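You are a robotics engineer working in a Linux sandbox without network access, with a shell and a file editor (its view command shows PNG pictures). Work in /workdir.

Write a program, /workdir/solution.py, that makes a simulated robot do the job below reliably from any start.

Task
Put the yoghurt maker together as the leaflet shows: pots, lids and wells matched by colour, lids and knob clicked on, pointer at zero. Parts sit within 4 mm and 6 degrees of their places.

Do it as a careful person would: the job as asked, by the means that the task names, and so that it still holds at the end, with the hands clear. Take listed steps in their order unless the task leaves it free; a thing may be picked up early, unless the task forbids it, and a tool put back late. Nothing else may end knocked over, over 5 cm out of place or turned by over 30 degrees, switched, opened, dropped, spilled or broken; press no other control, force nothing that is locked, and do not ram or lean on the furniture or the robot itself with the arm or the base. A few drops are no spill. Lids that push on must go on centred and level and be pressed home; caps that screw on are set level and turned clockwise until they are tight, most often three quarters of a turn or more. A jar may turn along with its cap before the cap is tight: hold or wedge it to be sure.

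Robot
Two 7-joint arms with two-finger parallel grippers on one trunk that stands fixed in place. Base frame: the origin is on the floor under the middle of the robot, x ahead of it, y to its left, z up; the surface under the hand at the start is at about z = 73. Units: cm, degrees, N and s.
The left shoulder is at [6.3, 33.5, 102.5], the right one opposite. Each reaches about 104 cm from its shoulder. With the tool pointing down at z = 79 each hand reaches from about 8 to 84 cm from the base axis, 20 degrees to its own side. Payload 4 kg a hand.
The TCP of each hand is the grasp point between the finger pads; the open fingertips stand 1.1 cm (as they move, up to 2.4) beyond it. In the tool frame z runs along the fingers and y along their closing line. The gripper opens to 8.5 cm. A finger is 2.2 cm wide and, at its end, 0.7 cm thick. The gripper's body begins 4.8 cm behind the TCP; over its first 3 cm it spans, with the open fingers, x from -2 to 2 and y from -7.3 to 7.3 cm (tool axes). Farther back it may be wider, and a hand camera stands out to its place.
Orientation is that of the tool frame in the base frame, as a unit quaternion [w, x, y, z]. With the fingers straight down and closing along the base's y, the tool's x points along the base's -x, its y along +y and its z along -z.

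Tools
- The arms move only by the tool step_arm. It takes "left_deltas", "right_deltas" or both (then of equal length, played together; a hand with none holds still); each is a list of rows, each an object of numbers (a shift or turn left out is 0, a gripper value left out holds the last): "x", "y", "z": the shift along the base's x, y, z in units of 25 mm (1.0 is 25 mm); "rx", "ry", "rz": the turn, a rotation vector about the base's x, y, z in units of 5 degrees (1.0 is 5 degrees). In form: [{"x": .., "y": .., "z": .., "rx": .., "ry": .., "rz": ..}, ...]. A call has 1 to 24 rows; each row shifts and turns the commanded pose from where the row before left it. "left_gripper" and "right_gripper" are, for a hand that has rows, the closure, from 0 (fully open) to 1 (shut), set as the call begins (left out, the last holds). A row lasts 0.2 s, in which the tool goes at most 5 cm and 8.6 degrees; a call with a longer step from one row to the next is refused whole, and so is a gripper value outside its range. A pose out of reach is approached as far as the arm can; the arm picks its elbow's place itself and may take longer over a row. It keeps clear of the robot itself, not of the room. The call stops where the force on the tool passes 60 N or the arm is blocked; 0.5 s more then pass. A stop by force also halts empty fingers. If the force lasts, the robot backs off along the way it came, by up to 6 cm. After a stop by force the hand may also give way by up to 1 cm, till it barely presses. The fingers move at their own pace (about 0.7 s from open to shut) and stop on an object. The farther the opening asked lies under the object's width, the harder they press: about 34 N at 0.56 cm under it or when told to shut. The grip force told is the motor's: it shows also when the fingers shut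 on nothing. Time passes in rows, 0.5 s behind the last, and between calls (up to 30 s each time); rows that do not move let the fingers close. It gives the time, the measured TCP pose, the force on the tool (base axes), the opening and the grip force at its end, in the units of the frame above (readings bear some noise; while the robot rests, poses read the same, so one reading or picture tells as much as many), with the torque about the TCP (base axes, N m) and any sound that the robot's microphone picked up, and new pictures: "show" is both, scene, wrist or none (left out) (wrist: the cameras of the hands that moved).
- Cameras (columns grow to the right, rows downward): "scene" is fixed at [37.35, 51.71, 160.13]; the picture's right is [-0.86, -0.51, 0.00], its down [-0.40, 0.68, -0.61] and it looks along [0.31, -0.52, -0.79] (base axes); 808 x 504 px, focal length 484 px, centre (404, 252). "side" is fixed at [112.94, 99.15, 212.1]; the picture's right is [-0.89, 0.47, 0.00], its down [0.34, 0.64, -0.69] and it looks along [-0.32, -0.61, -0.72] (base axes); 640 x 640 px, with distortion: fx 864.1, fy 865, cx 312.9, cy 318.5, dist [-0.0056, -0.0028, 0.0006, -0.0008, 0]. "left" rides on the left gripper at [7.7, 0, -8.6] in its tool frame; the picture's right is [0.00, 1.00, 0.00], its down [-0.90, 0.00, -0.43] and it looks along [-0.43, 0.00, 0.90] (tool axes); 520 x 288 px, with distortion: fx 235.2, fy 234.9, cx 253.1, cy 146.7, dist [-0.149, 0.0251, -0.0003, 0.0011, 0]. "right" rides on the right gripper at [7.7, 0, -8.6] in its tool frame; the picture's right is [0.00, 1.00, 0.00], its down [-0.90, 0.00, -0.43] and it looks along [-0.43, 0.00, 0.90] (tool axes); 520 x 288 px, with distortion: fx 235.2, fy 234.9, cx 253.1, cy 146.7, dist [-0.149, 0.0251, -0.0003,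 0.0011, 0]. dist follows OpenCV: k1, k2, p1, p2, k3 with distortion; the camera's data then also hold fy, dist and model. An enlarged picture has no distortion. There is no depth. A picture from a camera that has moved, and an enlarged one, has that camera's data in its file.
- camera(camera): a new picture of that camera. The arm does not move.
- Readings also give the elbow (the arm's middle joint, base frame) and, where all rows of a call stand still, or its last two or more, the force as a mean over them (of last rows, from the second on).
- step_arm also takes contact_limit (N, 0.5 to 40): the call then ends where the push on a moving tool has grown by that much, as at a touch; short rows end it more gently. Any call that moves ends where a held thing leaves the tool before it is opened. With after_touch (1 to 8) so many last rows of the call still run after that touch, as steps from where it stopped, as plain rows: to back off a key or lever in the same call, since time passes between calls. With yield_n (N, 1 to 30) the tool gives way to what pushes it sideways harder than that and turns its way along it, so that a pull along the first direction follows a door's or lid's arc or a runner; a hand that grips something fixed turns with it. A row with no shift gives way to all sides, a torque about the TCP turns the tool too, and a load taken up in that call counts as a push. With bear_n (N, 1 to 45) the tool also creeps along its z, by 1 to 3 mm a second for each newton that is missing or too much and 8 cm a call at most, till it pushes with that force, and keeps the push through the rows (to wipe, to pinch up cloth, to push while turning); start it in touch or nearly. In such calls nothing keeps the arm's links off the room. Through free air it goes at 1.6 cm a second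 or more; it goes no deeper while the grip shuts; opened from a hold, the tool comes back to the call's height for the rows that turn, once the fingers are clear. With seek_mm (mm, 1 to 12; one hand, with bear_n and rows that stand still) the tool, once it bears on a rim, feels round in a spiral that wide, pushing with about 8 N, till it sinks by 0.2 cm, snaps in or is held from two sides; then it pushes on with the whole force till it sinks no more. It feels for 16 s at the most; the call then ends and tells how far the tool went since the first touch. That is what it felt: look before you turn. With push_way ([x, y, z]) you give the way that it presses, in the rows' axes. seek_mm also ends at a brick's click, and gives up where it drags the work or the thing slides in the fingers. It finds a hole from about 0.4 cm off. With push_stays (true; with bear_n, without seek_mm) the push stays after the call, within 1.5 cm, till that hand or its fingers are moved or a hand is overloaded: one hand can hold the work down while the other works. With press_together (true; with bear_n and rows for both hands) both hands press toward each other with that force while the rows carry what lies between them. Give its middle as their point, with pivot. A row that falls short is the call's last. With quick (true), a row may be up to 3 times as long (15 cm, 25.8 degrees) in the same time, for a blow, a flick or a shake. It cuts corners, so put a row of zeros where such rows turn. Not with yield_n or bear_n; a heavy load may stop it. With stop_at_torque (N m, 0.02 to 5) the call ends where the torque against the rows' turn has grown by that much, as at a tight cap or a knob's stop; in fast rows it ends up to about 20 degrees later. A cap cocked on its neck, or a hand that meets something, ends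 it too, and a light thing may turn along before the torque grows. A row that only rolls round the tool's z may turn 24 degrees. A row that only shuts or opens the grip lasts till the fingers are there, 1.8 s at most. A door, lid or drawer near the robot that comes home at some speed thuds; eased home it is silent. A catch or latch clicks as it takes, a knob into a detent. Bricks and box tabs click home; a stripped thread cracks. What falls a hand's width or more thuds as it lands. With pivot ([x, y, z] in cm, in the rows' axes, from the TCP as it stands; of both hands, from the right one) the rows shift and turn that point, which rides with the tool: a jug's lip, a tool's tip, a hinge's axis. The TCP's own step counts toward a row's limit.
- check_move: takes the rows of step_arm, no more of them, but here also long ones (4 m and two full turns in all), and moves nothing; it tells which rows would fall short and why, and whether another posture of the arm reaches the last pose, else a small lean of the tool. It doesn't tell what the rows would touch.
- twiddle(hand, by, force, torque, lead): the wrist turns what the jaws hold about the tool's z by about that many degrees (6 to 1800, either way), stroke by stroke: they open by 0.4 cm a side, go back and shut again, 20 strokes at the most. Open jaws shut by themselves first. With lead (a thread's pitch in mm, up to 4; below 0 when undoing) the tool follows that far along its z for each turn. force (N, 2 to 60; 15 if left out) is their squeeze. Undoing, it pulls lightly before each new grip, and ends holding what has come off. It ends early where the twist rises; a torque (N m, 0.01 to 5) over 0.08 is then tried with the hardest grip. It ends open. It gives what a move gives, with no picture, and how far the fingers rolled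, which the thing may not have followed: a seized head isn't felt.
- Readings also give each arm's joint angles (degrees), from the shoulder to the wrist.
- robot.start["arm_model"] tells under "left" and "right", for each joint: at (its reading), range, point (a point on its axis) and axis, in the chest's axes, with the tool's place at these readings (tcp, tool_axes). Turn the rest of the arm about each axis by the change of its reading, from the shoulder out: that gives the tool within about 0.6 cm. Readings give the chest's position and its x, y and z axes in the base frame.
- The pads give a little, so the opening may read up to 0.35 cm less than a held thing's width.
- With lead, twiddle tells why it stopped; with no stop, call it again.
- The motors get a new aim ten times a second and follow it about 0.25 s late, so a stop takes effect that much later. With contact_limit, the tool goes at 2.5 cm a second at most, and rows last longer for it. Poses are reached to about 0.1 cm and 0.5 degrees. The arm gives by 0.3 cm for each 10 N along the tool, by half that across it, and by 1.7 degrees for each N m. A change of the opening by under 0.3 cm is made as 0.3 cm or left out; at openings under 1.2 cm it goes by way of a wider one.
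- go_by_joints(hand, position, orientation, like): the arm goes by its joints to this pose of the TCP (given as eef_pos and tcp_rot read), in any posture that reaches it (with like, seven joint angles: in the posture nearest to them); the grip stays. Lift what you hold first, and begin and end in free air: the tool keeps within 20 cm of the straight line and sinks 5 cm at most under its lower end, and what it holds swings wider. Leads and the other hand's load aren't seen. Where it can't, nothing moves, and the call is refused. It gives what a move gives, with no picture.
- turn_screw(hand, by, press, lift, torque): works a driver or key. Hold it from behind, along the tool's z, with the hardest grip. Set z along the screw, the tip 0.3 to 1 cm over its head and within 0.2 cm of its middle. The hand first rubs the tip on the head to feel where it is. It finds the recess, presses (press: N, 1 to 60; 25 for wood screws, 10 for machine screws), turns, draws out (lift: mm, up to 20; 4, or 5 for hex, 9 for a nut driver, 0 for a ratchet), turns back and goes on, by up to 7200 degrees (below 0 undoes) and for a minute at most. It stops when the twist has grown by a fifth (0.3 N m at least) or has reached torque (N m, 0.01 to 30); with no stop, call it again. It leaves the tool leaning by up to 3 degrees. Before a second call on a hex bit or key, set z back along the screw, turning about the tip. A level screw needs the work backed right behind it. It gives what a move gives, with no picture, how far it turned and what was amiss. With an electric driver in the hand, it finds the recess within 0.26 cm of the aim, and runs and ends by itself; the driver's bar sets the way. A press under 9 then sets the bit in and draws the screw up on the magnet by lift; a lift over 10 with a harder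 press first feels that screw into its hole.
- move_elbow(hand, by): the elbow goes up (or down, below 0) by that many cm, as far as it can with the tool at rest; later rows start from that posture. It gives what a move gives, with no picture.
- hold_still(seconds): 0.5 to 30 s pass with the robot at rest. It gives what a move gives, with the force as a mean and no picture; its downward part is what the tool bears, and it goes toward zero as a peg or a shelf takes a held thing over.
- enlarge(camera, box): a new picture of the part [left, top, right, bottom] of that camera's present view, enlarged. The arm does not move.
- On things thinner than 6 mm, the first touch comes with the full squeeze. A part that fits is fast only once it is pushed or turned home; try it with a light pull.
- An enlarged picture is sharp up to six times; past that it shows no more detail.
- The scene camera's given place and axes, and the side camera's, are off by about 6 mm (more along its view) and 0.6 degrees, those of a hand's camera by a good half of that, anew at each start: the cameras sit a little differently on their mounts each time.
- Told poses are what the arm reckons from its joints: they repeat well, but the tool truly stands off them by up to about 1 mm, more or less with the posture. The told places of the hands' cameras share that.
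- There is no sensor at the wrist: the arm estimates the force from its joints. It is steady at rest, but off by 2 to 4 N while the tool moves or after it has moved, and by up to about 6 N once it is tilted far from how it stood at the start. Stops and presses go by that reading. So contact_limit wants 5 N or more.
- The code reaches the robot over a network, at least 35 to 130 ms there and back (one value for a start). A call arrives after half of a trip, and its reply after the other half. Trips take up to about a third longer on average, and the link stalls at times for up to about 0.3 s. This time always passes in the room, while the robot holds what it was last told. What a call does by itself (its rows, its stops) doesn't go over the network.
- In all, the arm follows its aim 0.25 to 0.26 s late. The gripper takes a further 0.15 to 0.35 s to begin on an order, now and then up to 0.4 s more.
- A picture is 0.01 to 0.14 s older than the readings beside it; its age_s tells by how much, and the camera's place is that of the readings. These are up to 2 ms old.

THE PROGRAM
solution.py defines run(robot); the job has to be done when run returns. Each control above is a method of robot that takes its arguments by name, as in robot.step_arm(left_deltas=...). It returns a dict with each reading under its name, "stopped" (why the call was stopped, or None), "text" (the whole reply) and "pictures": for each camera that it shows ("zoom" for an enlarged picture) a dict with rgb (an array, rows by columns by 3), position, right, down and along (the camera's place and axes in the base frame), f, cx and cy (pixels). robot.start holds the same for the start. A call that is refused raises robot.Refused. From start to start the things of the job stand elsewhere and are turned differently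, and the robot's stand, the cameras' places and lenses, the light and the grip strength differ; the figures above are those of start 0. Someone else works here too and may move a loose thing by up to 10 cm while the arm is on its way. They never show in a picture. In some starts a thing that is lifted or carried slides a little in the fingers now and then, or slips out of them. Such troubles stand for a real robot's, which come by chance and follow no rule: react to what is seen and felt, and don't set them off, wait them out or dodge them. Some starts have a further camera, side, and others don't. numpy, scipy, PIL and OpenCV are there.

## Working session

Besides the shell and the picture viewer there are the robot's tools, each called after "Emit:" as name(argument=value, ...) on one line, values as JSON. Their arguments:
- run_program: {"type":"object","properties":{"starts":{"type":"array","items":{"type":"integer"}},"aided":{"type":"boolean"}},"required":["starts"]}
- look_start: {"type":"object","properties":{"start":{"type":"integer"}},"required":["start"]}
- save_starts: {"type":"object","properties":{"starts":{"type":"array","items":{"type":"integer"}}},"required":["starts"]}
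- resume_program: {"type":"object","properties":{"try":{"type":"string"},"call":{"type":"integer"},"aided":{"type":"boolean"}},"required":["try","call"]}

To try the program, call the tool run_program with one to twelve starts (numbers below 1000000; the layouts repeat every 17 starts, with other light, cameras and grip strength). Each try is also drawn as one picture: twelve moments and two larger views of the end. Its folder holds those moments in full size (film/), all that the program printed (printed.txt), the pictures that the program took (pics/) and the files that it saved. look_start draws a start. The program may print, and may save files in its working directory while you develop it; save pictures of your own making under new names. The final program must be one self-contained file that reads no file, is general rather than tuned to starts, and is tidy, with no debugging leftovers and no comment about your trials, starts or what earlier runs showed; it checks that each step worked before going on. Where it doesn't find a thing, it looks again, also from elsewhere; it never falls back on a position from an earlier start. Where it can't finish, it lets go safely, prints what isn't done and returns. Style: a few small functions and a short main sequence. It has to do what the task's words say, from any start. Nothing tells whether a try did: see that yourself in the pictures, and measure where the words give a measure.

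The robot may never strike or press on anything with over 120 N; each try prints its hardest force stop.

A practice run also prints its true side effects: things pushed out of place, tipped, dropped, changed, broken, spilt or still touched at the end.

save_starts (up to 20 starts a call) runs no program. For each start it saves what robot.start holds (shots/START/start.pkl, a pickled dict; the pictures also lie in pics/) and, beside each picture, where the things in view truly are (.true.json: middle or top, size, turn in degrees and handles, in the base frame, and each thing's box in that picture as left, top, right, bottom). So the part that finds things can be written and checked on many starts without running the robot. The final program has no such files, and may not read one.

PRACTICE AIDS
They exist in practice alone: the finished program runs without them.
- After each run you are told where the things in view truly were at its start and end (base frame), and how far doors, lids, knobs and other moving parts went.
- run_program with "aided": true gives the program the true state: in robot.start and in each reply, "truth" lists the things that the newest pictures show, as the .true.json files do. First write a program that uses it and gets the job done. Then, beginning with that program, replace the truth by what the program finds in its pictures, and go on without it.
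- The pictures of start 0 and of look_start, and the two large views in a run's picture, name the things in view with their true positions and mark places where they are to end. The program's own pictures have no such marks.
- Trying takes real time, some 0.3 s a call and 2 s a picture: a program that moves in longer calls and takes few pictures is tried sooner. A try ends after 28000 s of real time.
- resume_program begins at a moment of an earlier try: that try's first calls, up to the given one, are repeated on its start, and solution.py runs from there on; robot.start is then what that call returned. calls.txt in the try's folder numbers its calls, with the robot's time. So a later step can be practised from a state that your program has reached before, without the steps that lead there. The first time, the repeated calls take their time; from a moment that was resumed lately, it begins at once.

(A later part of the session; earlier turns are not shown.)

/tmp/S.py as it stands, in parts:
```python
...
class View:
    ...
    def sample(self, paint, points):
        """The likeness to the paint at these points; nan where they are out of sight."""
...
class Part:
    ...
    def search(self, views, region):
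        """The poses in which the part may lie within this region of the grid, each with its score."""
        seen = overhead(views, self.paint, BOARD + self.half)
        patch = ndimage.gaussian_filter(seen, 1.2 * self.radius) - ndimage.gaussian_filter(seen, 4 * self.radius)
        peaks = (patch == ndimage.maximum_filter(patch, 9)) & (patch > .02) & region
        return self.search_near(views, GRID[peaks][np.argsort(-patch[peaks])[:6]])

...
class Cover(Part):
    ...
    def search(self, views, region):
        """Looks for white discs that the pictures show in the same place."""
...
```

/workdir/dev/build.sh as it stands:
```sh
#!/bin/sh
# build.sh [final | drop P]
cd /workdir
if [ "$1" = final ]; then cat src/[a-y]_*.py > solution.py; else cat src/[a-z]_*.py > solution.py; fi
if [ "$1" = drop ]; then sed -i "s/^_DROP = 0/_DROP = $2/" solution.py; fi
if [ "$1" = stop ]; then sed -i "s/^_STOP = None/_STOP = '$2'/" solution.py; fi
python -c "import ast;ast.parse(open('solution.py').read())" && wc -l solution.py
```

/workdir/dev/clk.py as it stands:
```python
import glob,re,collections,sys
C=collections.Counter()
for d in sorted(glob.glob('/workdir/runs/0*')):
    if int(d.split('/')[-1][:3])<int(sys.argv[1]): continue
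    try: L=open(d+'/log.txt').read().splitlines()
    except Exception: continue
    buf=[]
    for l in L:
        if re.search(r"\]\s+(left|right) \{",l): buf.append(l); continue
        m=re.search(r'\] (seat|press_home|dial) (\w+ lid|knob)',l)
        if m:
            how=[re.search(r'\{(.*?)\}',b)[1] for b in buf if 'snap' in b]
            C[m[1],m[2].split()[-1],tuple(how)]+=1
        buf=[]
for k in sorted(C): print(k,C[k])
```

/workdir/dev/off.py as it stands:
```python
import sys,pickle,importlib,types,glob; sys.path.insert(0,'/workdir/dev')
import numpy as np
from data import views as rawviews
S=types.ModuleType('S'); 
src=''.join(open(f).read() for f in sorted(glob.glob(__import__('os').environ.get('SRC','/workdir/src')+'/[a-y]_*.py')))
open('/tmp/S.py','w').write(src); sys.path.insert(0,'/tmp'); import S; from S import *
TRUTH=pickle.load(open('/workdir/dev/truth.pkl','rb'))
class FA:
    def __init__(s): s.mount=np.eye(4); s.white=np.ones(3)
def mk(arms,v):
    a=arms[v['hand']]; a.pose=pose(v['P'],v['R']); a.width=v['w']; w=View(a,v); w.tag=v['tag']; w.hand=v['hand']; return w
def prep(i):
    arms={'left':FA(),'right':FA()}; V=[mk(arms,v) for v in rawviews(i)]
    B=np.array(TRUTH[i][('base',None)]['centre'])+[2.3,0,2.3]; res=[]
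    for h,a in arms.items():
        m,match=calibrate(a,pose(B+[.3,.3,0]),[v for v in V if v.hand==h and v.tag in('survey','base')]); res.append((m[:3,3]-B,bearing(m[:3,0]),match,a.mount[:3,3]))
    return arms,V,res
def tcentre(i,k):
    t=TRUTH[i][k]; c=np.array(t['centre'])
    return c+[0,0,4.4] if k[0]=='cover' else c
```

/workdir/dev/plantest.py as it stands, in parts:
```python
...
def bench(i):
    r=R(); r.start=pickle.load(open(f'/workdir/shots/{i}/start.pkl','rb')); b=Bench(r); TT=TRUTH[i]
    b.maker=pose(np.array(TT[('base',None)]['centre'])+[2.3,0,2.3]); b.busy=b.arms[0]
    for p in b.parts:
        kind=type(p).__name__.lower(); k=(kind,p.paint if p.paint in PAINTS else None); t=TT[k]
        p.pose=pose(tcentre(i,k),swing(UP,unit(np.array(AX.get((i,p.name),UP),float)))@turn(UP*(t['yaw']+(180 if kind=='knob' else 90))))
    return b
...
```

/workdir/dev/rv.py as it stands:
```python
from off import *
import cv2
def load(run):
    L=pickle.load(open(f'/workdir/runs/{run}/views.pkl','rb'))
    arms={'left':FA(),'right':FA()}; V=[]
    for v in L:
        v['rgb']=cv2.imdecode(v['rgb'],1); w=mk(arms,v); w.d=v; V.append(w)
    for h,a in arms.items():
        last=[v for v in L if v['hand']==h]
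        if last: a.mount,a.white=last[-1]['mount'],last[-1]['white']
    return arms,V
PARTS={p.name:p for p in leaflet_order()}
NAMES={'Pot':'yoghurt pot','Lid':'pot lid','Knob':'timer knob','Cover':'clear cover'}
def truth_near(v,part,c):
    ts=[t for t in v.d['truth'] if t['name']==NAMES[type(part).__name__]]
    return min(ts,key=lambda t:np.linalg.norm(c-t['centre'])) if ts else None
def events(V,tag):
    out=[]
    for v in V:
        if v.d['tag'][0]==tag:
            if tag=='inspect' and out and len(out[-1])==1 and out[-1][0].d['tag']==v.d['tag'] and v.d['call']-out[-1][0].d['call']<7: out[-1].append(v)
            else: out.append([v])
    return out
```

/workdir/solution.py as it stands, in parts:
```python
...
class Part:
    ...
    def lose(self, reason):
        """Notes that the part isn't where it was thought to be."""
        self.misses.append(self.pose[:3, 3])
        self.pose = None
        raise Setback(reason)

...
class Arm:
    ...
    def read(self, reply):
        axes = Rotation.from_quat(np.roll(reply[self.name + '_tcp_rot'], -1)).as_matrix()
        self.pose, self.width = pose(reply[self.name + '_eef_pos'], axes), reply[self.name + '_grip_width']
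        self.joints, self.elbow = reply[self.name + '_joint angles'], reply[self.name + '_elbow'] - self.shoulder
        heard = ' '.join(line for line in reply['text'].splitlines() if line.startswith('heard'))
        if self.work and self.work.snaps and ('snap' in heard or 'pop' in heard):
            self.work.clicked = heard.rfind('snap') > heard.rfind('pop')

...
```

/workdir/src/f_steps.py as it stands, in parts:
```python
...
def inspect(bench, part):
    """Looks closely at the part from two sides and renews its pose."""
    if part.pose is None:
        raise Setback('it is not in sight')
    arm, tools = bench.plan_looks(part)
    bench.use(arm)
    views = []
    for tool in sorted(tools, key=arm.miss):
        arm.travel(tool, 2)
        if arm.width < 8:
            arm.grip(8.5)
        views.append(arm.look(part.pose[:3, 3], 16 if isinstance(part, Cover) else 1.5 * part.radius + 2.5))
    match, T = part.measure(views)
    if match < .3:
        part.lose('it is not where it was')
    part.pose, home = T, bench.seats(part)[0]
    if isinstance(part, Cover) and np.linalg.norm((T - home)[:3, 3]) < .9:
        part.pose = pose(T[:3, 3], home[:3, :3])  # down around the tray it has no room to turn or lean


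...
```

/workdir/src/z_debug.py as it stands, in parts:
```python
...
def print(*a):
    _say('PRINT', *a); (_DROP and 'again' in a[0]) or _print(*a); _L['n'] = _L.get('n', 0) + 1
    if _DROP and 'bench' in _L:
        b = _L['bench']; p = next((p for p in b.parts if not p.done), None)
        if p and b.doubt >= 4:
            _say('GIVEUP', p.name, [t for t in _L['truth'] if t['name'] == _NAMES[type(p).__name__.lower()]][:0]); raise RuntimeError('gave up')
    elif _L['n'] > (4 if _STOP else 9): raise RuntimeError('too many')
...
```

Emit:
run_program(starts=[133,134,135,137,138,139,140,141,146,153,159,161])

```text
start 133: the program ran to its end; ended at 1001 s after 698 calls; force stops 0; side effects: none; picture: runs/045_start133/film.png
truly, at the start (base frame, cm): yoghurt pot middle [74.9, -21.8, 77.9], turned -168.0 degrees; yoghurt pot middle [66.5, -31.7, 77.9], turned 98.0 degrees; yoghurt pot middle [73.9, -12.8, 77.9], turned -122.0 degrees; yoghurt pot middle [61.5, -14.5, 77.9], turned -90.0 degrees; yoghurt pot middle [61.5, -23.0, 77.9], turned -90.0 degrees; yoghurt pot middle [75.8, -31.2, 77.9], turned 69.0 degrees; clear cover middle [62.0, 47.2, 79.7], turned 138.0 degrees; pot lid middle [54.4, 24.7, 75.2], turned -90.0 degrees; pot lid middle [47.0, -12.1, 75.2], turned 177.0 degrees; pot lid middle [53.2, -23.2, 75.2], turned 136.0 degrees; pot lid middle [64.2, 23.8, 75.2], turned -19.0 degrees; pot lid middle [72.2, 24.7, 75.2], turned -90.0 degrees; pot lid middle [53.1, -32.7, 75.2], turned 44.0 degrees; timer knob middle [42.1, 14.2, 74.5], turned 86.0 degrees; yoghurt maker base middle [61.1, 5.5, 76.7], turned -90.0 degrees; yoghurt maker board middle [60.0, 5.5, 73.7], turned -90.0 degrees
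truly, at the end (base frame, cm): yoghurt pot middle [67.4, 13.6, 80.5], turned -91.0 degrees; yoghurt pot middle [67.5, 5.6, 80.5], turned 158.0 degrees; yoghurt pot middle [67.4, -2.4, 80.5], turned -137.0 degrees; yoghurt pot middle [59.6, 13.5, 80.5], turned -123.0 degrees; yoghurt pot middle [59.5, 5.5, 80.5], turned -90.0 degrees; yoghurt pot middle [59.7, -2.4, 80.5], turned 99.0 degrees; clear cover middle [63.4, 5.6, 82.3], turned 90.0 degrees; pot lid middle [67.4, 13.6, 83.5], turned -91.0 degrees; pot lid middle [67.5, 5.6, 83.5], turned -153.0 degrees; pot lid middle [67.4, -2.4, 83.5], turned -136.0 degrees; pot lid middle [59.6, 13.5, 83.5], turned -124.0 degrees; pot lid middle [59.5, 5.5, 83.5], turned -163.0 degrees; pot lid middle [59.7, -2.3, 83.7], turned 90.0 degrees; timer knob middle [51.9, -2.0, 78.1], turned -89.0 degrees
blue pot: it is not where it was; looking again
The yoghurt maker is put together.

start 134: the program ran to its end; ended at 1000 s after 672 calls; force stops 0; side effects: none; picture: runs/045_start134/film.png
truly, at the start (base frame, cm): yoghurt pot middle [73.2, -19.1, 75.7], turned 89.0 degrees; yoghurt pot middle [51.5, -29.8, 77.9], turned 19.0 degrees; yoghurt pot middle [65.2, -8.5, 77.9], turned 62.0 degrees; yoghurt pot middle [51.5, -9.5, 77.9], turned -90.0 degrees; yoghurt pot middle [51.5, -18.0, 77.9], turned -90.0 degrees; yoghurt pot middle [65.3, -26.5, 77.9], turned 179.0 degrees; clear cover middle [49.7, 51.8, 79.7], turned -5.0 degrees; pot lid middle [44.4, 29.7, 75.2], turned -90.0 degrees; pot lid middle [41.5, -9.5, 75.2], turned -90.0 degrees; pot lid middle [39.0, -20.1, 75.2], turned -107.0 degrees; pot lid middle [53.3, 29.7, 75.2], turned -90.0 degrees; pot lid middle [57.6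, 37.6, 75.2], turned -179.0 degrees; pot lid middle [41.6, -29.9, 75.2], turned 14.0 degrees; timer knob middle [34.6, 29.7, 75.4], turned -61.0 degrees; yoghurt maker base middle [51.1, 10.5, 76.7], turned -90.0 degrees; yoghurt maker board middle [50.0, 10.5, 73.7], turned -90.0 degrees
truly, at the end (base frame, cm): yoghurt pot middle [57.5, 18.4, 80.5], turned 106.0 degrees; yoghurt pot middle [57.5, 10.5, 80.5], turned 139.0 degrees; yoghurt pot middle [57.5, 2.5, 80.5], turned 62.0 degrees; yoghurt pot middle [49.6, 18.5, 80.5], turned -105.0 degrees; yoghurt pot middle [49.7, 10.4, 80.5], turned -90.0 degrees; yoghurt pot middle [49.6, 2.5, 80.5], turned -151.0 degrees; clear cover middle [53.6, 10.4, 82.3], turned -90.0 degrees; pot lid middle [57.5, 18.4, 83.5], turned -104.0 degrees; pot lid middle [57.5, 10.5, 83.5], turned -101.0 degrees; pot lid middle [57.5, 2.5, 83.5], turned -30.0 degrees; pot lid middle [49.6, 18.5, 83.5], turned 166.0 degrees; pot lid middle [49.7, 10.4, 83.5], turned 61.0 degrees; pot lid middle [49.6, 2.5, 83.5], turned 28.0 degrees; timer knob middle [41.9, 3.0, 78.1], turned -90.0 degrees; yoghurt maker base middle [51.1, 10.5, 76.7], turned -90.0 degrees; yoghurt maker board middle [50.0, 10.5, 73.7], turned -90.0 degrees
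The yoghurt maker is put together.

start 135: the program ran to its end; ended at 866 s after 633 calls; force stops 0; side effects: none; picture: runs/045_start135/film.png
truly, at the start (base frame, cm): yoghurt pot middle [69.8, -27.7, 77.0], turned -127.0 degrees; yoghurt pot middle [51.5, -31.5, 77.9], turned -90.0 degrees; yoghurt pot middle [60.9, -18.1, 77.9], turned 140.0 degrees; yoghurt pot middle [51.5, -14.5, 77.9], turned -90.0 degrees; yoghurt pot middle [51.5, -23.0, 77.9], turned -90.0 degrees; yoghurt pot middle [61.7, -37.4, 77.9], turned 14.0 degrees; clear cover middle [50.1, 47.2, 79.7], turned 38.0 degrees; pot lid middle [44.8, 27.0, 75.2], turned 99.0 degrees; pot lid middle [41.5, -14.5, 75.2], turned -90.0 degrees; pot lid middle [41.5, -23.0, 75.2], turned -90.0 degrees; pot lid middle [53.3, 24.7, 75.2], turned -90.0 degrees; pot lid middle [63.9, 26.8, 75.2], turned -125.0 degrees; pot lid middle [42.5, -36.7, 75.2], turned -160.0 degrees; timer knob middle [34.6, 21.9, 75.4], turned 85.0 degrees; yoghurt maker base middle [51.1, 5.5, 76.7], turned -90.0 degrees; yoghurt maker board middle [50.0, 5.5, 73.7], turned -90.0 degrees
truly, at the end (base frame, cm): yoghurt pot middle [57.4, 13.6, 80.5], turned -68.0 degrees; yoghurt pot middle [57.4, 5.6, 80.5], turned -75.0 degrees; yoghurt pot middle [57.5, -2.4, 80.5], turned 155.0 degrees; yoghurt pot middle [49.6, 13.6, 80.5], turned -75.0 degrees; yoghurt pot middle [49.6, 5.5, 80.5], turned -90.0 degrees; yoghurt pot middle [49.5, -2.5, 80.5], turned 29.0 degrees; clear cover middle [53.6, 5.6, 82.3], turned -90.0 degrees; pot lid middle [57.4, 13.6, 83.5], turned 82.0 degrees; pot lid middle [57.4, 5.6, 83.5], turned -77.0 degrees; pot lid middle [57.5, -2.4, 83.5], turned -27.0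 degrees; pot lid middle [49.6, 13.6, 83.5], turned 161.0 degrees; pot lid middle [49.6, 5.5, 83.5], turned -139.0 degrees; pot lid middle [49.5, -2.5, 83.5], turned -142.0 degrees; timer knob middle [41.9, -2.0, 78.1], turned -90.0 degrees
The yoghurt maker is put together.

start 137: the program ran to its end; ended at 954 s after 682 calls; force stops 0; side effects: none; picture: runs/045_start137/film.png
truly, at the start (base frame, cm): yoghurt pot middle [75.3, -18.0, 76.4], turned -150.0 degrees; yoghurt pot middle [61.8, -35.1, 77.9], turned -84.0 degrees; yoghurt pot middle [66.8, -12.6, 77.9], turned 108.0 degrees; yoghurt pot middle [56.5, -14.5, 77.9], turned -90.0 degrees; yoghurt pot middle [56.5, -23.0, 77.9], turned -90.0 degrees; yoghurt pot middle [70.8, -33.1, 77.9], turned -135.0 degrees; clear cover middle [51.1, 44.9, 79.7], turned -80.0 degrees; pot lid middle [50.1, 23.9, 75.2], turned 77.0 degrees; pot lid middle [46.5, -14.5, 75.2], turned -90.0 degrees; pot lid middle [46.5, -23.0, 75.2], turned -90.0 degrees; pot lid middle [58.3, 24.7, 75.2], turned -90.0 degrees; pot lid middle [66.9, 32.3, 75.2], turned -92.0 degrees; pot lid middle [50.8, -35.6, 75.2], turned 64.0 degrees; timer knob middle [43.8, 22.1, 75.4], turned 178.0 degrees; yoghurt maker base middle [56.1, 5.5, 76.7], turned -90.0 degrees; yoghurt maker board middle [55.0, 5.5, 73.7], turned -90.0 degrees
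truly, at the end (base frame, cm): yoghurt pot middle [62.4, 13.4, 80.5], turned -90.0 degrees; yoghurt pot middle [62.4, 5.4, 80.5], turned -8.0 degrees; yoghurt pot middle [62.5, -2.5, 80.5], turned 93.0 degrees; yoghurt pot middle [54.6, 13.5, 80.5], turned -90.0 degrees; yoghurt pot middle [54.6, 5.4, 80.5], turned -90.0 degrees; yoghurt pot middle [54.7, -2.5, 80.5], turned -106.0 degrees; clear cover middle [58.5, 5.4, 82.3], turned -90.0 degrees; pot lid middle [62.4, 13.4, 83.5], turned -41.0 degrees; pot lid middle [62.4, 5.4, 83.5], turned 37.0 degrees; pot lid middle [62.5, -2.5, 83.5], turned -89.0 degrees; pot lid middle [54.6, 13.5, 83.5], turned -86.0 degrees; pot lid middle [54.6, 5.4, 83.5], turned -138.0 degrees; pot lid middle [54.7, -2.5, 83.5], turned 110.0 degrees; timer knob middle [46.9, -2.0, 78.1], turned -90.0 degrees
yellow lid: it has moved; looking again
The yoghurt maker is put together.

start 138: the program ran to its end; ended at 887 s after 634 calls; force stops 0; side effects: none; picture: runs/045_start138/film.png
truly, at the start (base frame, cm): yoghurt pot middle [62.7, -38.6, 77.9], turned -123.0 degrees; yoghurt pot middle [50.2, -51.4, 77.9], turned 33.0 degrees; yoghurt pot middle [60.5, -29.5, 77.9], turned -90.0 degrees; yoghurt pot middle [51.5, -29.5, 77.9], turned -90.0 degrees; yoghurt pot middle [51.5, -38.0, 77.9], turned -90.0 degrees; yoghurt pot middle [64.2, -46.8, 77.9], turned -98.0 degrees; clear cover middle [45.4, 26.4, 79.7], turned 15.0 degrees; pot lid middle [44.4, 9.7, 75.2], turned -90.0 degrees; pot lid middle [43.8, -29.1, 75.2], turned 2.0 degrees; pot lid middle [41.5, -38.0, 75.2], turned -90.0 degrees; pot lid middle [53.3, 9.7, 75.2], turned -90.0 degrees; pot lid middle [62.2, 9.7, 75.2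], turned -90.0 degrees; pot lid middle [41.5, -46.5, 75.2], turned -90.0 degrees; timer knob middle [35.3, -5.0, 75.4], turned -8.0 degrees; yoghurt maker base middle [51.1, -9.5, 76.7], turned -90.0 degrees; yoghurt maker board middle [50.0, -9.5, 73.7], turned -90.0 degrees
truly, at the end (base frame, cm): yoghurt pot middle [57.3, -1.5, 80.5], turned -32.0 degrees; yoghurt pot middle [57.4, -9.6, 80.5], turned 108.0 degrees; yoghurt pot middle [57.4, -17.5, 80.5], turned -45.0 degrees; yoghurt pot middle [49.7, -1.5, 80.5], turned -44.0 degrees; yoghurt pot middle [49.6, -9.5, 80.5], turned 0.0 degrees; yoghurt pot middle [49.7, -17.5, 80.5], turned -69.0 degrees; clear cover middle [53.5, -9.6, 82.3], turned -90.0 degrees; pot lid middle [57.3, -1.5, 83.5], turned -92.0 degrees; pot lid middle [57.4, -9.6, 83.5], turned 108.0 degrees; pot lid middle [57.4, -17.5, 83.5], turned -3.0 degrees; pot lid middle [49.7, -1.5, 83.5], turned -105.0 degrees; pot lid middle [49.6, -9.5, 83.5], turned -90.0 degrees; pot lid middle [49.7, -17.5, 83.5], turned -116.0 degrees; timer knob middle [41.9, -17.0, 78.1], turned -89.0 degrees; yoghurt maker base middle [51.1, -9.5, 76.7], turned -90.0 degrees; yoghurt maker board middle [50.0, -9.5, 73.7], turned -90.0 degrees
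The yoghurt maker is put together.

start 139: the program ran to its end; ended at 866 s after 600 calls; force stops 0; side effects: none; picture: runs/045_start139/film.png
truly, at the start (base frame, cm): yoghurt pot middle [60.5, -23.0, 77.9], turned -90.0 degrees; yoghurt pot middle [50.6, -35.6, 77.9], turned 93.0 degrees; yoghurt pot middle [60.5, -14.5, 77.9], turned -90.0 degrees; yoghurt pot middle [51.5, -14.5, 77.9], turned -90.0 degrees; yoghurt pot middle [51.5, -23.0, 77.9], turned -90.0 degrees; yoghurt pot middle [60.7, -34.8, 77.9], turned -143.0 degrees; clear cover middle [54.3, 48.3, 79.7], turned 106.0 degrees; pot lid middle [44.4, 24.7, 75.2], turned -90.0 degrees; pot lid middle [39.5, -13.7, 75.2], turned 50.0 degrees; pot lid middle [36.9, -23.8, 75.2], turned 33.0 degrees; pot lid middle [53.3, 24.7, 75.2], turned -90.0 degrees; pot lid middle [62.2, 24.7, 75.2], turned -90.0 degrees; pot lid middle [39.1, -33.4, 75.2], turned -46.0 degrees; timer knob middle [34.5, 10.4, 75.4], turned -87.0 degrees; yoghurt maker base middle [51.1, 5.5, 76.7], turned -90.0 degrees; yoghurt maker board middle [50.0, 5.5, 73.7], turned -90.0 degrees
truly, at the end (base frame, cm): yoghurt pot middle [57.4, 13.5, 80.5], turned -15.0 degrees; yoghurt pot middle [57.4, 5.5, 80.5], turned 154.0 degrees; yoghurt pot middle [57.4, -2.5, 80.5], turned -105.0 degrees; yoghurt pot middle [49.6, 13.4, 80.5], turned -75.0 degrees; yoghurt pot middle [49.7, 5.5, 80.5], turned -90.0 degrees; yoghurt pot middle [49.6, -2.5, 80.5], turned -113.0 degrees; clear cover middle [53.4, 5.4, 82.3], turned 90.0 degrees; pot lid middle [57.4, 13.5, 83.5], turned -91.0 degrees; pot lid middle [57.4, 5.5, 83.5], turned 67.0 degrees; pot lid middle [57.4, -2.5, 83.5], turned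 125.0 degrees; pot lid middle [49.6, 13.4, 83.5], turned -86.0 degrees; pot lid middle [49.7, 5.5, 83.5], turned -179.0 degrees; pot lid middle [49.6, -2.5, 83.5], turned -2.0 degrees; timer knob middle [41.9, -2.0, 78.1], turned -91.0 degrees
The yoghurt maker is put together.

start 140: the program ran to its end; ended at 949 s after 654 calls; force stops 0; side effects: none; picture: runs/045_start140/film.png
truly, at the start (base frame, cm): yoghurt pot middle [74.9, -24.1, 77.9], turned -116.0 degrees; yoghurt pot middle [61.4, -34.1, 77.9], turned -134.0 degrees; yoghurt pot middle [74.8, -13.5, 77.9], turned -63.0 degrees; yoghurt pot middle [65.4, -13.8, 77.9], turned -42.0 degrees; yoghurt pot middle [64.0, -23.9, 77.9], turned 147.0 degrees; yoghurt pot middle [72.9, -36.5, 77.9], turned -137.0 degrees; clear cover middle [60.7, 47.1, 79.7], turned 40.0 degrees; pot lid middle [49.2, 26.5, 75.2], turned 0.0 degrees; pot lid middle [46.1, -14.1, 75.2], turned 68.0 degrees; pot lid middle [50.4, -25.4, 75.2], turned 31.0 degrees; pot lid middle [63.3, 24.7, 75.2], turned -90.0 degrees; pot lid middle [74.8, 25.9, 75.2], turned -84.0 degrees; pot lid middle [52.6, -34.8, 75.2], turned -104.0 degrees; timer knob middle [42.3, 13.2, 74.7], turned -30.0 degrees; yoghurt maker base middle [61.1, 5.5, 76.7], turned -90.0 degrees; yoghurt maker board middle [60.0, 5.5, 73.7], turned -90.0 degrees
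truly, at the end (base frame, cm): yoghurt pot middle [67.5, 13.5, 80.5], turned -57.0 degrees; yoghurt pot middle [67.5, 5.5, 80.5], turned -105.0 degrees; yoghurt pot middle [67.5, -2.4, 80.5], turned -33.0 degrees; yoghurt pot middle [59.6, 13.6, 80.5], turned -27.0 degrees; yoghurt pot middle [59.7, 5.6, 80.5], turned 163.0 degrees; yoghurt pot middle [59.6, -2.5, 80.5], turned -107.0 degrees; clear cover middle [63.5, 5.7, 82.3], turned -90.0 degrees; pot lid middle [67.5, 13.5, 83.7], turned -49.0 degrees; pot lid middle [67.5, 5.5, 83.5], turned 83.0 degrees; pot lid middle [67.5, -2.4, 83.5], turned 137.0 degrees; pot lid middle [59.6, 13.6, 83.5], turned 164.0 degrees; pot lid middle [59.7, 5.6, 83.5], turned -118.0 degrees; pot lid middle [59.6, -2.5, 83.5], turned -59.0 degrees; timer knob middle [51.9, -2.0, 78.1], turned -90.0 degrees
The yoghurt maker is put together.

start 141: the program ran to its end; ended at 946 s after 647 calls; force stops 0; side effects: none; picture: runs/045_start141/film.png
truly, at the start (base frame, cm): yoghurt pot middle [79.2, -21.4, 76.4], turned -12.0 degrees; yoghurt pot middle [59.2, -29.1, 77.9], turned -90.0 degrees; yoghurt pot middle [79.8, -7.2, 76.9], turned 123.0 degrees; yoghurt pot middle [61.5, -9.5, 77.9], turned -90.0 degrees; yoghurt pot middle [59.8, -18.6, 77.9], turned 85.0 degrees; yoghurt pot middle [74.9, -31.2, 77.9], turned 5.0 degrees; clear cover middle [57.0, 47.6, 79.7], turned -10.0 degrees; pot lid middle [54.5, 31.3, 75.2], turned -93.0 degrees; pot lid middle [53.6, -8.5, 75.2], turned 115.0 degrees; pot lid middle [51.5, -18.0, 75.2], turned -90.0 degrees; pot lid middle [63.3, 29.7, 75.2], turned -90.0 degrees; pot lid middle [72.2, 29.7, 75.2], turned -90.0 degrees; pot lid middle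 [50.5, -30.0, 75.2], turned 50.0 degrees; timer knob middle [45.2, 15.3, 75.4], turned -26.0 degrees; yoghurt maker base middle [61.1, 10.5, 76.7], turned -90.0 degrees; yoghurt maker board middle [60.0, 10.5, 73.7], turned -90.0 degrees
truly, at the end (base frame, cm): yoghurt pot middle [67.3, 18.5, 80.5], turned 78.0 degrees; yoghurt pot middle [67.4, 10.4, 80.5], turned 30.0 degrees; yoghurt pot middle [67.5, 2.6, 80.5], turned 95.0 degrees; yoghurt pot middle [59.7, 18.5, 80.5], turned -89.0 degrees; yoghurt pot middle [59.6, 10.4, 80.5], turned 99.0 degrees; yoghurt pot middle [59.6, 2.4, 80.5], turned 34.0 degrees; clear cover middle [63.5, 10.5, 82.3], turned -89.0 degrees; pot lid middle [67.3, 18.5, 83.5], turned 175.0 degrees; pot lid middle [67.4, 10.4, 83.5], turned 130.0 degrees; pot lid middle [67.5, 2.6, 83.5], turned -92.0 degrees; pot lid middle [59.7, 18.5, 83.5], turned 163.0 degrees; pot lid middle [59.6, 10.4, 83.5], turned -87.0 degrees; pot lid middle [59.6, 2.4, 83.5], turned 97.0 degrees; timer knob middle [51.9, 3.0, 78.1], turned -90.0 degrees; yoghurt maker base middle [61.1, 10.5, 76.7], turned -90.0 degrees
The yoghurt maker is put together.

start 146: the program ran to its end; ended at 1001 s after 686 calls; force stops 0; side effects: none; picture: runs/045_start146/film.png
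truly, at the start (base frame, cm): yoghurt pot middle [79.8, -20.5, 77.9], turned 28.0 degrees; yoghurt pot middle [66.5, -26.5, 77.9], turned -90.0 degrees; yoghurt pot middle [77.6, -7.4, 77.9], turned 105.0 degrees; yoghurt pot middle [66.5, -9.5, 77.9], turned -90.0 degrees; yoghurt pot middle [68.0, -18.3, 77.9], turned -72.0 degrees; yoghurt pot middle [75.2, -31.3, 77.9], turned 16.0 degrees; clear cover middle [67.1, 53.1, 79.7], turned 139.0 degrees; pot lid middle [56.1, 31.8, 75.2], turned 17.0 degrees; pot lid middle [56.5, -9.5, 75.2], turned -90.0 degrees; pot lid middle [56.5, -18.0, 75.2], turned -90.0 degrees; pot lid middle [68.1, 31.8, 75.2], turned 66.0 degrees; pot lid middle [78.0, 32.6, 75.2], turned 103.0 degrees; pot lid middle [54.8, -33.3, 74.9], turned 167.0 degrees; timer knob middle [50.3, 22.1, 75.4], turned -24.0 degrees; yoghurt maker base middle [66.1, 10.5, 76.7], turned -90.0 degrees; yoghurt maker board middle [65.0, 10.5, 73.7], turned -90.0 degrees
truly, at the end (base frame, cm): yoghurt pot middle [72.4, 18.6, 80.5], turned 115.0 degrees; yoghurt pot middle [72.4, 10.6, 80.5], turned 15.0 degrees; yoghurt pot middle [72.4, 2.6, 80.5], turned 106.0 degrees; yoghurt pot middle [64.6, 18.6, 80.5], turned -105.0 degrees; yoghurt pot middle [64.6, 10.5, 80.5], turned -73.0 degrees; yoghurt pot middle [64.6, 2.5, 80.5], turned 46.0 degrees; clear cover middle [68.5, 10.5, 82.3], turned 90.0 degrees; pot lid middle [72.4, 18.6, 83.5], turned 31.0 degrees; pot lid middle [72.4, 10.6, 83.5], turned -90.0 degrees; pot lid middle [72.4, 2.6, 83.5], turned -91.0 degrees; pot lid middle [64.6, 18.6, 83.5], turned -8.0 degrees; pot lid middle [64.6, 10.5, 83.5], turned 57.0 degrees; pot lid middle [64.6, 2.5, 83.5], turned -71.0 degrees;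 timer knob middle [56.9, 3.0, 78.1], turned -88.0 degrees
red pot: it has moved; looking again
The yoghurt maker is put together.

start 153: the program ran to its end; ended at 964 s after 660 calls; force stops 0; side effects: none; picture: runs/045_start153/film.png
truly, at the start (base frame, cm): yoghurt pot middle [78.6, -34.9, 77.9], turned 106.0 degrees; yoghurt pot middle [67.9, -59.3, 75.7], turned -180.0 degrees; yoghurt pot middle [86.8, -31.1, 76.4], turned 29.0 degrees; yoghurt pot middle [66.5, -29.5, 77.9], turned -90.0 degrees; yoghurt pot middle [68.7, -38.1, 77.9], turned 146.0 degrees; yoghurt pot middle [80.9, -46.6, 77.9], turned -173.0 degrees; clear cover middle [61.7, 26.8, 79.7], turned -180.0 degrees; pot lid middle [59.4, 9.7, 75.2], turned -90.0 degrees; pot lid middle [58.0, -27.8, 75.2], turned -99.0 degrees; pot lid middle [58.2, -38.7, 75.2], turned -69.0 degrees; pot lid middle [68.3, 9.7, 75.2], turned -90.0 degrees; pot lid middle [77.2, 9.7, 75.2], turned -90.0 degrees; pot lid middle [55.4, -51.4, 75.2], turned -167.0 degrees; timer knob middle [48.8, -6.1, 75.4], turned -111.0 degrees; yoghurt maker base middle [66.1, -9.5, 76.7], turned -90.0 degrees; yoghurt maker board middle [65.0, -9.5, 73.7], turned -90.0 degrees
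truly, at the end (base frame, cm): yoghurt pot middle [72.4, -1.5, 80.5], turned 166.0 degrees; yoghurt pot middle [72.4, -9.4, 80.5], turned 170.0 degrees; yoghurt pot middle [72.5, -17.4, 80.5], turned 59.0 degrees; yoghurt pot middle [64.5, -1.5, 80.5], turned -59.0 degrees; yoghurt pot middle [64.6, -9.5, 80.5], turned -140.0 degrees; yoghurt pot middle [64.7, -17.4, 80.5], turned 172.0 degrees; clear cover middle [68.4, -9.5, 82.3], turned 90.0 degrees; pot lid middle [72.4, -1.5, 83.5], turned -105.0 degrees; pot lid middle [72.4, -9.4, 83.5], turned 7.0 degrees; pot lid middle [72.5, -17.4, 83.5], turned -69.0 degrees; pot lid middle [64.5, -1.5, 83.5], turned -92.0 degrees; pot lid middle [64.6, -9.5, 83.5], turned -107.0 degrees; pot lid middle [64.7, -17.4, 83.5], turned -118.0 degrees; timer knob middle [56.9, -17.0, 78.1], turned -90.0 degrees
The yoghurt maker is put together.

start 159: the program ran to its end; ended at 1164 s after 819 calls; force stops 0; side effects: none; picture: runs/045_start159/film.png
truly, at the start (base frame, cm): yoghurt pot middle [64.8, -23.2, 77.9], turned 84.0 degrees; yoghurt pot middle [52.3, -34.9, 77.9], turned 120.0 degrees; yoghurt pot middle [69.5, -8.9, 76.4], turned 53.0 degrees; yoghurt pot middle [51.5, -14.5, 77.9], turned -90.0 degrees; yoghurt pot middle [51.5, -23.0, 77.9], turned -90.0 degrees; yoghurt pot middle [63.0, -32.7, 77.9], turned 46.0 degrees; clear cover middle [51.2, 41.3, 79.7], turned -178.0 degrees; pot lid middle [44.4, 24.7, 75.2], turned -90.0 degrees; pot lid middle [41.5, -14.5, 75.2], turned -90.0 degrees; pot lid middle [41.5, -23.0, 75.2], turned -90.0 degrees; pot lid middle [54.1, 25.9, 75.2], turned -17.0 degrees; pot lid middle [62.2, 24.7, 75.2], turned -90.0 degrees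; pot lid middle [43.0, -31.2, 75.2], turned 38.0 degrees; timer knob middle [33.6, 30.1, 75.4], turned 17.0 degrees; yoghurt maker base middle [51.1, 5.5, 76.7], turned -90.0 degrees; yoghurt maker board middle [50.0, 5.5, 73.7], turned -90.0 degrees
truly, at the end (base frame, cm): yoghurt pot middle [57.4, 13.6, 80.5], turned 25.0 degrees; yoghurt pot middle [57.4, 5.6, 80.5], turned -180.0 degrees; yoghurt pot middle [57.5, -2.5, 80.5], turned 23.0 degrees; yoghurt pot middle [49.7, 13.6, 80.5], turned -105.0 degrees; yoghurt pot middle [49.6, 5.6, 80.5], turned -90.0 degrees; yoghurt pot middle [49.6, -2.4, 80.5], turned 46.0 degrees; clear cover middle [53.5, 5.5, 82.3], turned 91.0 degrees; pot lid middle [57.4, 13.6, 83.5], turned -75.0 degrees; pot lid middle [57.4, 5.6, 83.5], turned -73.0 degrees; pot lid middle [57.5, -2.5, 83.5], turned 64.0 degrees; pot lid middle [49.7, 13.6, 83.5], turned -17.0 degrees; pot lid middle [49.6, 5.6, 83.5], turned -73.0 degrees; pot lid middle [49.6, -2.4, 83.5], turned 86.0 degrees; timer knob middle [41.9, -2.0, 78.1], turned -90.0 degrees
red pot: it has moved; looking again
purple pot: it slipped out of the fingers; looking again
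blue pot: it slipped out of the fingers; looking again
orange lid: it is not where it was; looking again
The yoghurt maker is put together.

start 161: the program ran to its end; ended at 1217 s after 831 calls; force stops 0; side effects: none; picture: runs/045_start161/film.png
truly, at the start (base frame, cm): yoghurt pot middle [66.5, -26.6, 77.9], turned -104.0 degrees; yoghurt pot middle [64.3, -34.3, 77.9], turned -98.0 degrees; yoghurt pot middle [79.0, -18.9, 75.7], turned -98.0 degrees; yoghurt pot middle [59.7, -18.0, 77.9], turned 5.0 degrees; yoghurt pot middle [54.1, -27.9, 77.9], turned -2.0 degrees; yoghurt pot middle [78.5, -37.1, 75.7], turned 87.0 degrees; clear cover middle [51.2, 46.6, 79.7], turned 85.0 degrees; pot lid middle [49.4, 24.7, 75.2], turned -90.0 degrees; pot lid middle [46.5, -14.5, 75.2], turned -90.0 degrees; pot lid middle [46.5, -23.0, 75.2], turned -90.0 degrees; pot lid middle [58.3, 24.7, 75.2], turned -90.0 degrees; pot lid middle [67.1, 29.5, 75.2], turned -156.0 degrees; pot lid middle [48.2, -36.4, 75.2], turned 18.0 degrees; timer knob middle [36.7, 20.0, 74.5], turned -90.0 degrees; yoghurt maker base middle [56.1, 5.5, 76.7], turned -90.0 degrees; yoghurt maker board middle [55.0, 5.5, 73.7], turned -90.0 degrees
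truly, at the end (base frame, cm): yoghurt pot middle [62.5, 13.5, 80.5], turned 0.0 degrees; yoghurt pot middle [62.4, 5.6, 80.5], turned -83.0 degrees; yoghurt pot middle [62.4, -2.5, 80.5], turned -107.0 degrees; yoghurt pot middle [54.6, 13.6, 80.5], turned 50.0 degrees; yoghurt pot middle [54.6, 5.5, 80.5], turned 28.0 degrees; yoghurt pot middle [54.5, -2.5, 80.5], turned 150.0 degrees; clear cover middle [58.6, 5.5, 82.3], turned 90.0 degrees; pot lid middle [62.5, 13.5, 83.5], turned -105.0 degrees; pot lid middle [62.4, 5.6, 83.5], turned -151.0 degrees; pot lid middle [62.4, -2.5, 83.5], turned 14.0 degrees; pot lid middle [54.6, 13.6, 83.5], turned 162.0 degrees; pot lid middle [54.6, 5.5, 83.5], turned 159.0 degrees; pot lid middle [54.5, -2.5, 83.5], turned 77.0 degrees; timer knob middle [46.9, -2.0, 78.1], turned -89.0 degrees
purple lid: it has moved; looking again
The yoghurt maker is put together.
```

```bash
cd /workdir; python dev/clk.py 45; for x in "133 purple" "140 red"; do set -- $x; echo == $x; awk "/plan $2 lid/{f=1} f{print}" runs/045_start$1/log.txt | head -9 | cut -c1-150; done; grep -h 'RAISED' runs/045*/log.txt | cut -c1-130; grep -h 'press_home.*clicked' runs/045*/log.txt | python -c "
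import sys,re,numpy as np
R=[(np.hypot(*eval(re.search(r'shift (\[.*?\])',l)[1])),float(re.search(r'best (\S+)',l)[1])) for l in sys.stdin]
R=np.array(R); print(len(R),np.percentile(R[:,0],[50,90,100]),np.percentile(R[:,1],[0,10,50]))"; grep -B3 -A4 'not where it was' runs/045_start159/log.txt | cut -c1-200
```

```text
('dial', 'knob', ()) 1
('press_home', 'lid', ('',)) 1
('press_home', 'lid', ("'bear_n': 30",)) 70
('seat', 'knob', ("'bear_n': 25",)) 12
('seat', 'lid', ()) 71
('seat', 'lid', ("'contact_limit': 8",)) 1
== 133 purple
[457   639] plan purple lid right direct lean [0.0, 0.0] yaw 0 cpu 0.6
[463   652] pick purple lid at [53.1, -32.6, 75.2] tilt 0 w 5.66 shift [-0.01, -0.02] best 0.79 cpu 0.1
[470   663]       right {'contact_limit': 8} [59.64, -2.37, 85.17] w 5.66 F [-2.0, -0.0, 1.0] [] the force on the tool changed by as much
[472   665] seat purple lid [0.06, 0.02, 0.15] clicked False shift [-0.01, -0.02] best 0.00 cpu 0.1
[479   672] inspect purple lid at [59.6, -2.3, 83.6] tilt 0 seat [0.03, 0.12, 0.13] best 0.46 cpu 0.5
[486   681]       right {'bear_n': 30} [59.71, -2.18, 86.69] w 0.0 F [-8.0, -6.0, 26.0] ['heard: snap'] 
[487   682] press_home purple lid [0.03, 0.12, 0.13] clicked True shift [0.0, 0.02] best 0.56 cpu 0.1
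[494   690] inspect purple lid at [59.6, -2.3, 83.6] tilt 0 seat [0.05, 0.14, 0.08] best 0.45 cpu 0.7
[504   703] inspect orange lid at [72.2, 24.8, 75.2] tilt 0 seat  best 0.65 cpu 0.5
== 140 red
[279   397] plan red lid left direct lean [-0.0, 0.0] yaw 0 cpu 0.4
[286   410] pick red lid at [49.3, 26.6, 75.2] tilt 0 w 5.68 shift [-0.01, 0.07] best 0.88 cpu 0.0
[291   418]       left {'contact_limit': 8} [67.54, 13.47, 85.24] w 5.68 F [-0.0, -0.0, 2.0] [] the force on the tool changed by as much
[293   421] seat red lid [0.05, -0.09, 0.18] clicked False shift [-0.01, 0.07] best 0.00 cpu 0.0
[300   428] inspect red lid at [67.5, 13.6, 83.5] tilt 0 seat [0.06, 0.03, 0.05] best 0.52 cpu 0.4
[307   438]       left {'bear_n': 30} [67.66, 13.61, 86.74] w 0.0 F [-5.0, 2.0, 27.0] ['heard: snap'] 
[308   439] press_home red lid [0.06, 0.03, 0.05] clicked True shift [-0.05, 0.0] best 0.72 cpu 0.1
[316   448] inspect red lid at [67.6, 13.6, 83.6] tilt 0 seat [0.06, -0.0, 0.06] best 0.53 cpu 0.4
[324   458] inspect purple pot at [73.0, -36.4, 77.9] tilt 0 seat  best 0.70 cpu 0.5
[384   545] inspect blue pot RAISED Setback('it is not where it was') best 0.08
[243   345] pick yellow lid RAISED Setback('it has moved') best 0.06
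[171   250] pick red pot RAISED Setback('it has moved') best 0.14
[159   223] pick red pot RAISED Setback('it has moved') best 0.13
[394   546] seat purple pot RAISED Setback('it slipped out of the fingers') best 0.00
[499   708] seat blue pot RAISED Setback('it slipped out of the fingers') best 0.00
[658   931] inspect orange lid RAISED Setback('it is not where it was') best 0.24
[548   811] pick purple lid RAISED Setback('it has moved') best 0.11
71 [0.0509902  0.09433981 0.23537205] [0.47 0.58 0.68]
[643   914] inspect orange lid at [49.6, 5.6, 83.6] tilt 0 seat [0.01, -0.01, 0.05] best 0.41 cpu 0.7
[650   923]       left {'bear_n': 30} [49.57, 5.71, 86.6] w 0.0 F [-8.0, 6.0, 28.0] ['heard: snap'] 
[651   924] press_home orange lid [0.01, -0.01, 0.05] clicked True shift [-0.02, 0.0] best 0.73 cpu 0.2
[658   931] inspect orange lid RAISED Setback('it is not where it was') best 0.24
[658   931] PRINT orange lid: it is not where it was; looking again
[693   963] survey  orange lid ([49.6, 5.6, 83.5], 0); blue lid ([54.1, 26.0, 75.2], 179); knob ([33.6, 30.2, 75.4], 4); cover ([51.2, 41.4, 84.0], 1) maker [53.49, 5.65, 79.0] best 0.82 cpu 15.8
[701   988] inspect orange lid at [49.6, 5.8, 83.5] tilt 0 seat [0.01, 0.12, -0.03] best 0.44 cpu 0.7
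[713  1004] inspect blue lid at [54.1, 26.0, 75.2] tilt 0 seat  best 0.67 cpu 0.7
[713  1004] plan blue lid left direct lean [-0.0, 0.0] yaw -45 cpu 1.0
```

```bash
cd /workdir; cat runs/03[4-9]*/log.txt runs/04[2-5]*/log.txt | python -c "
import sys,re,numpy as np,collections
R=collections.defaultdict(list)
for l in sys.stdin:
    m=re.search(r'\] inspect (.*?) (at|RAISED).*best (\S+)',l)
    if m: R[m[1],'RAISED' if m[2]=='RAISED' else 'seat' if 'seat [' in l else 'free'].append(float(m[3]))
for k in sorted(R): print(k,len(R[k]),np.sort(R[k])[:5].round(2),np.median(R[k]))"; cd dev; cat > o1.py <<'E'
from rv import *
arms,V=load('045_start159'); tiles=[]
for ev in events(V,'inspect'):
    if ev[0].d['tag'][1]=='orange lid' and ev[0].d['poses']['orange lid'][2,3]>80:
        col=[]
        for v in ev:
            im=cv2.resize(v.picture['rgb'][...,::-1],(220,200)); v.sample('orange',np.zeros((1,3))); k=[k for k in v.maps if k[0]=='orange'][0]
            mp=cv2.resize(np.uint8(255*np.nan_to_num(v.maps[k],nan=.3)),(220,200)); col.append(np.hstack([im,np.dstack([mp]*3)]))
        tiles.append(np.vstack(col))
cv2.imwrite('/workdir/pics/o1.png',np.hstack(tiles))
E
OMP_NUM_THREADS=1 python o1.py
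```

```text
('blue lid', 'free') 65 [0.56 0.57 0.62 0.62 0.62] 0.7
('blue lid', 'seat') 101 [0.44 0.45 0.46 0.47 0.47] 0.54
('blue pot', 'RAISED') 1 [0.08] 0.08
('blue pot', 'free') 68 [0.43 0.43 0.44 0.48 0.5 ] 0.63
('blue pot', 'seat') 64 [0.31 0.34 0.43 0.53 0.53] 0.68
('cover', 'free') 66 [0.5  0.59 0.59 0.61 0.62] 0.78
('cover', 'seat') 65 [0.74 0.75 0.75 0.75 0.77] 0.87
('green lid', 'free') 68 [0.43 0.44 0.44 0.48 0.48] 0.575
('green lid', 'seat') 101 [0.42 0.42 0.43 0.44 0.44] 0.52
('green pot', 'free') 89 [0.37 0.4  0.43 0.46 0.47] 0.62
('green pot', 'seat') 65 [0.4  0.48 0.48 0.48 0.48] 0.57
('knob', 'free') 89 [0.36 0.38 0.4  0.42 0.42] 0.54
('knob', 'seat') 66 [0.54 0.56 0.56 0.57 0.57] 0.63
('orange lid', 'RAISED') 1 [0.24] 0.24
('orange lid', 'free') 65 [0.45 0.5  0.53 0.53 0.54] 0.67
('orange lid', 'seat') 99 [0.32 0.33 0.37 0.41 0.41] 0.56
('orange pot', 'free') 65 [0.43 0.47 0.58 0.6  0.6 ] 0.75
('orange pot', 'seat') 64 [0.24 0.29 0.3  0.4  0.48] 0.575
('purple lid', 'free') 69 [0.43 0.44 0.44 0.44 0.44] 0.54
('purple lid', 'seat') 100 [0.4  0.41 0.41 0.44 0.44] 0.5
('purple pot', 'free') 79 [0.4  0.42 0.43 0.43 0.44] 0.6
('purple pot', 'seat') 64 [0.33 0.42 0.5  0.52 0.52] 0.63
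('red lid', 'free') 69 [0.47 0.49 0.51 0.51 0.53] 0.63
('red lid', 'seat') 117 [0.46 0.47 0.49 0.5  0.5 ] 0.56
('red pot', 'free') 85 [0.36 0.36 0.4  0.41 0.43] 0.64
('red pot', 'seat') 65 [0.4  0.41 0.43 0.43 0.47] 0.57
('yellow lid', 'free') 67 [0.62 0.64 0.64 0.64 0.65] 0.7
('yellow lid', 'seat') 102 [0.35 0.42 0.44 0.45 0.46] 0.55
('yellow pot', 'free') 85 [0.41 0.47 0.56 0.56 0.56] 0.65
('yellow pot', 'seat') 65 [0.37 0.52 0.53 0.61 0.61] 0.72
```

View /workdir/pics/o1.png

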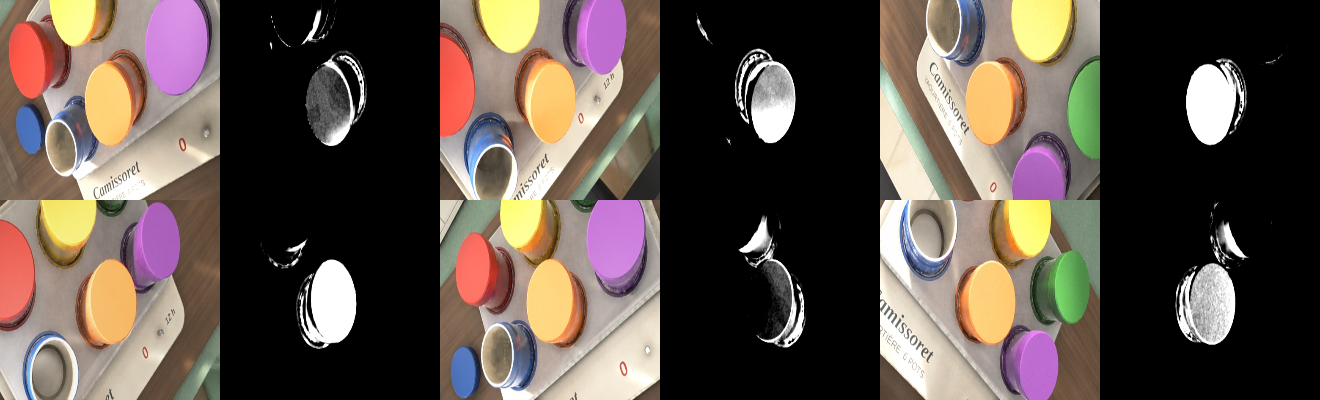

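```bash
cd /workdir; python - <<'E'
p='src/f_steps.py'; s=open(p).read()
a='''    if match < .3:
        part.lose('it is not where it was')'''
assert s.count(a)==1
s=s.replace(a,'''    if match < max(.3 - .03 * bench.doubt, .2):
        part.lose('it is not where it was')''')
open(p,'w').write(s)
E
rm -rf dev/src_v9; cp -r src dev/src_v9; dev/build.sh final; awk 'length>120' solution.py; python -m pyflakes solution.py 2>&1 | head; grep -n -i -E 'start [0-9]|trial|debug|truth|open\(|pickle|earlier' solution.py; python - <<'E'
import ast,re
s=open('/workdir/solution.py').read(); t=ast.parse(s)
names=[n.name for n in ast.walk(t) if isinstance(n,(ast.FunctionDef,ast.ClassDef))]
print([n for n in names if len(re.findall(r'\b'+n+r'\b',s))<2], len(names))
print(sorted(((n.end_lineno-n.lineno+1,n.name) for n in ast.walk(t) if isinstance(n,ast.FunctionDef)),reverse=True)[:6])
consts=re.findall(r'\b[A-Z_]{2,}\b',s); print([c for c in set(consts) if consts.count(c)<2])
E
grep -n -B3 '^# ------' solution.py | head -40; tail -c 200 solution.py | cat -A | tail -2
```

```text
1131 solution.py
python3.13: No module named pyflakes
['run'] 128
[(23, 'strain'), (23, 'plan_grip'), (19, 'outline'), (18, 'run'), (18, 'pick'), (18, 'inspect')]
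['INTER_LINEAR', 'TCP']
31-    """A step didn't work out; the part is to be looked for and tried again."""
32-
33-
34:# ---------------------------------------------------------------- geometry
--
118-    return np.array([np.array(box) * [1, side, 1] for box in finger for side in (1, -1)] + body)
119-
120-
121:# ---------------------------------------------------------------- seeing
--
291-    return maker
292-
293-
294:# ---------------------------------------------------------------- the parts
--
546-    return parts + [Knob('slate', pose(SHAFT - .9 * UP) @ spin(90)), Cover('white', pose(7.7 * UP))]
547-
548-
549:# ---------------------------------------------------------------- moving
--
705-        return np.where((excess.max(0) < 1) & (lean < 62), cost, np.inf)
706-
707-
708:# ---------------------------------------------------------------- planning
--
877-        return cheapest(plans, 'it is out of reach')
878-
879-
880:# ---------------------------------------------------------------- the steps
    missing = [part.name for part in bench.parts if not part.done]$
    print('Not done: ' + ', '.join(missing) if missing else 'The yoghurt maker is put together.')$
```

```bash
cd /workdir; dev/build.sh drop .35
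```

```text
1251 solution.py
```

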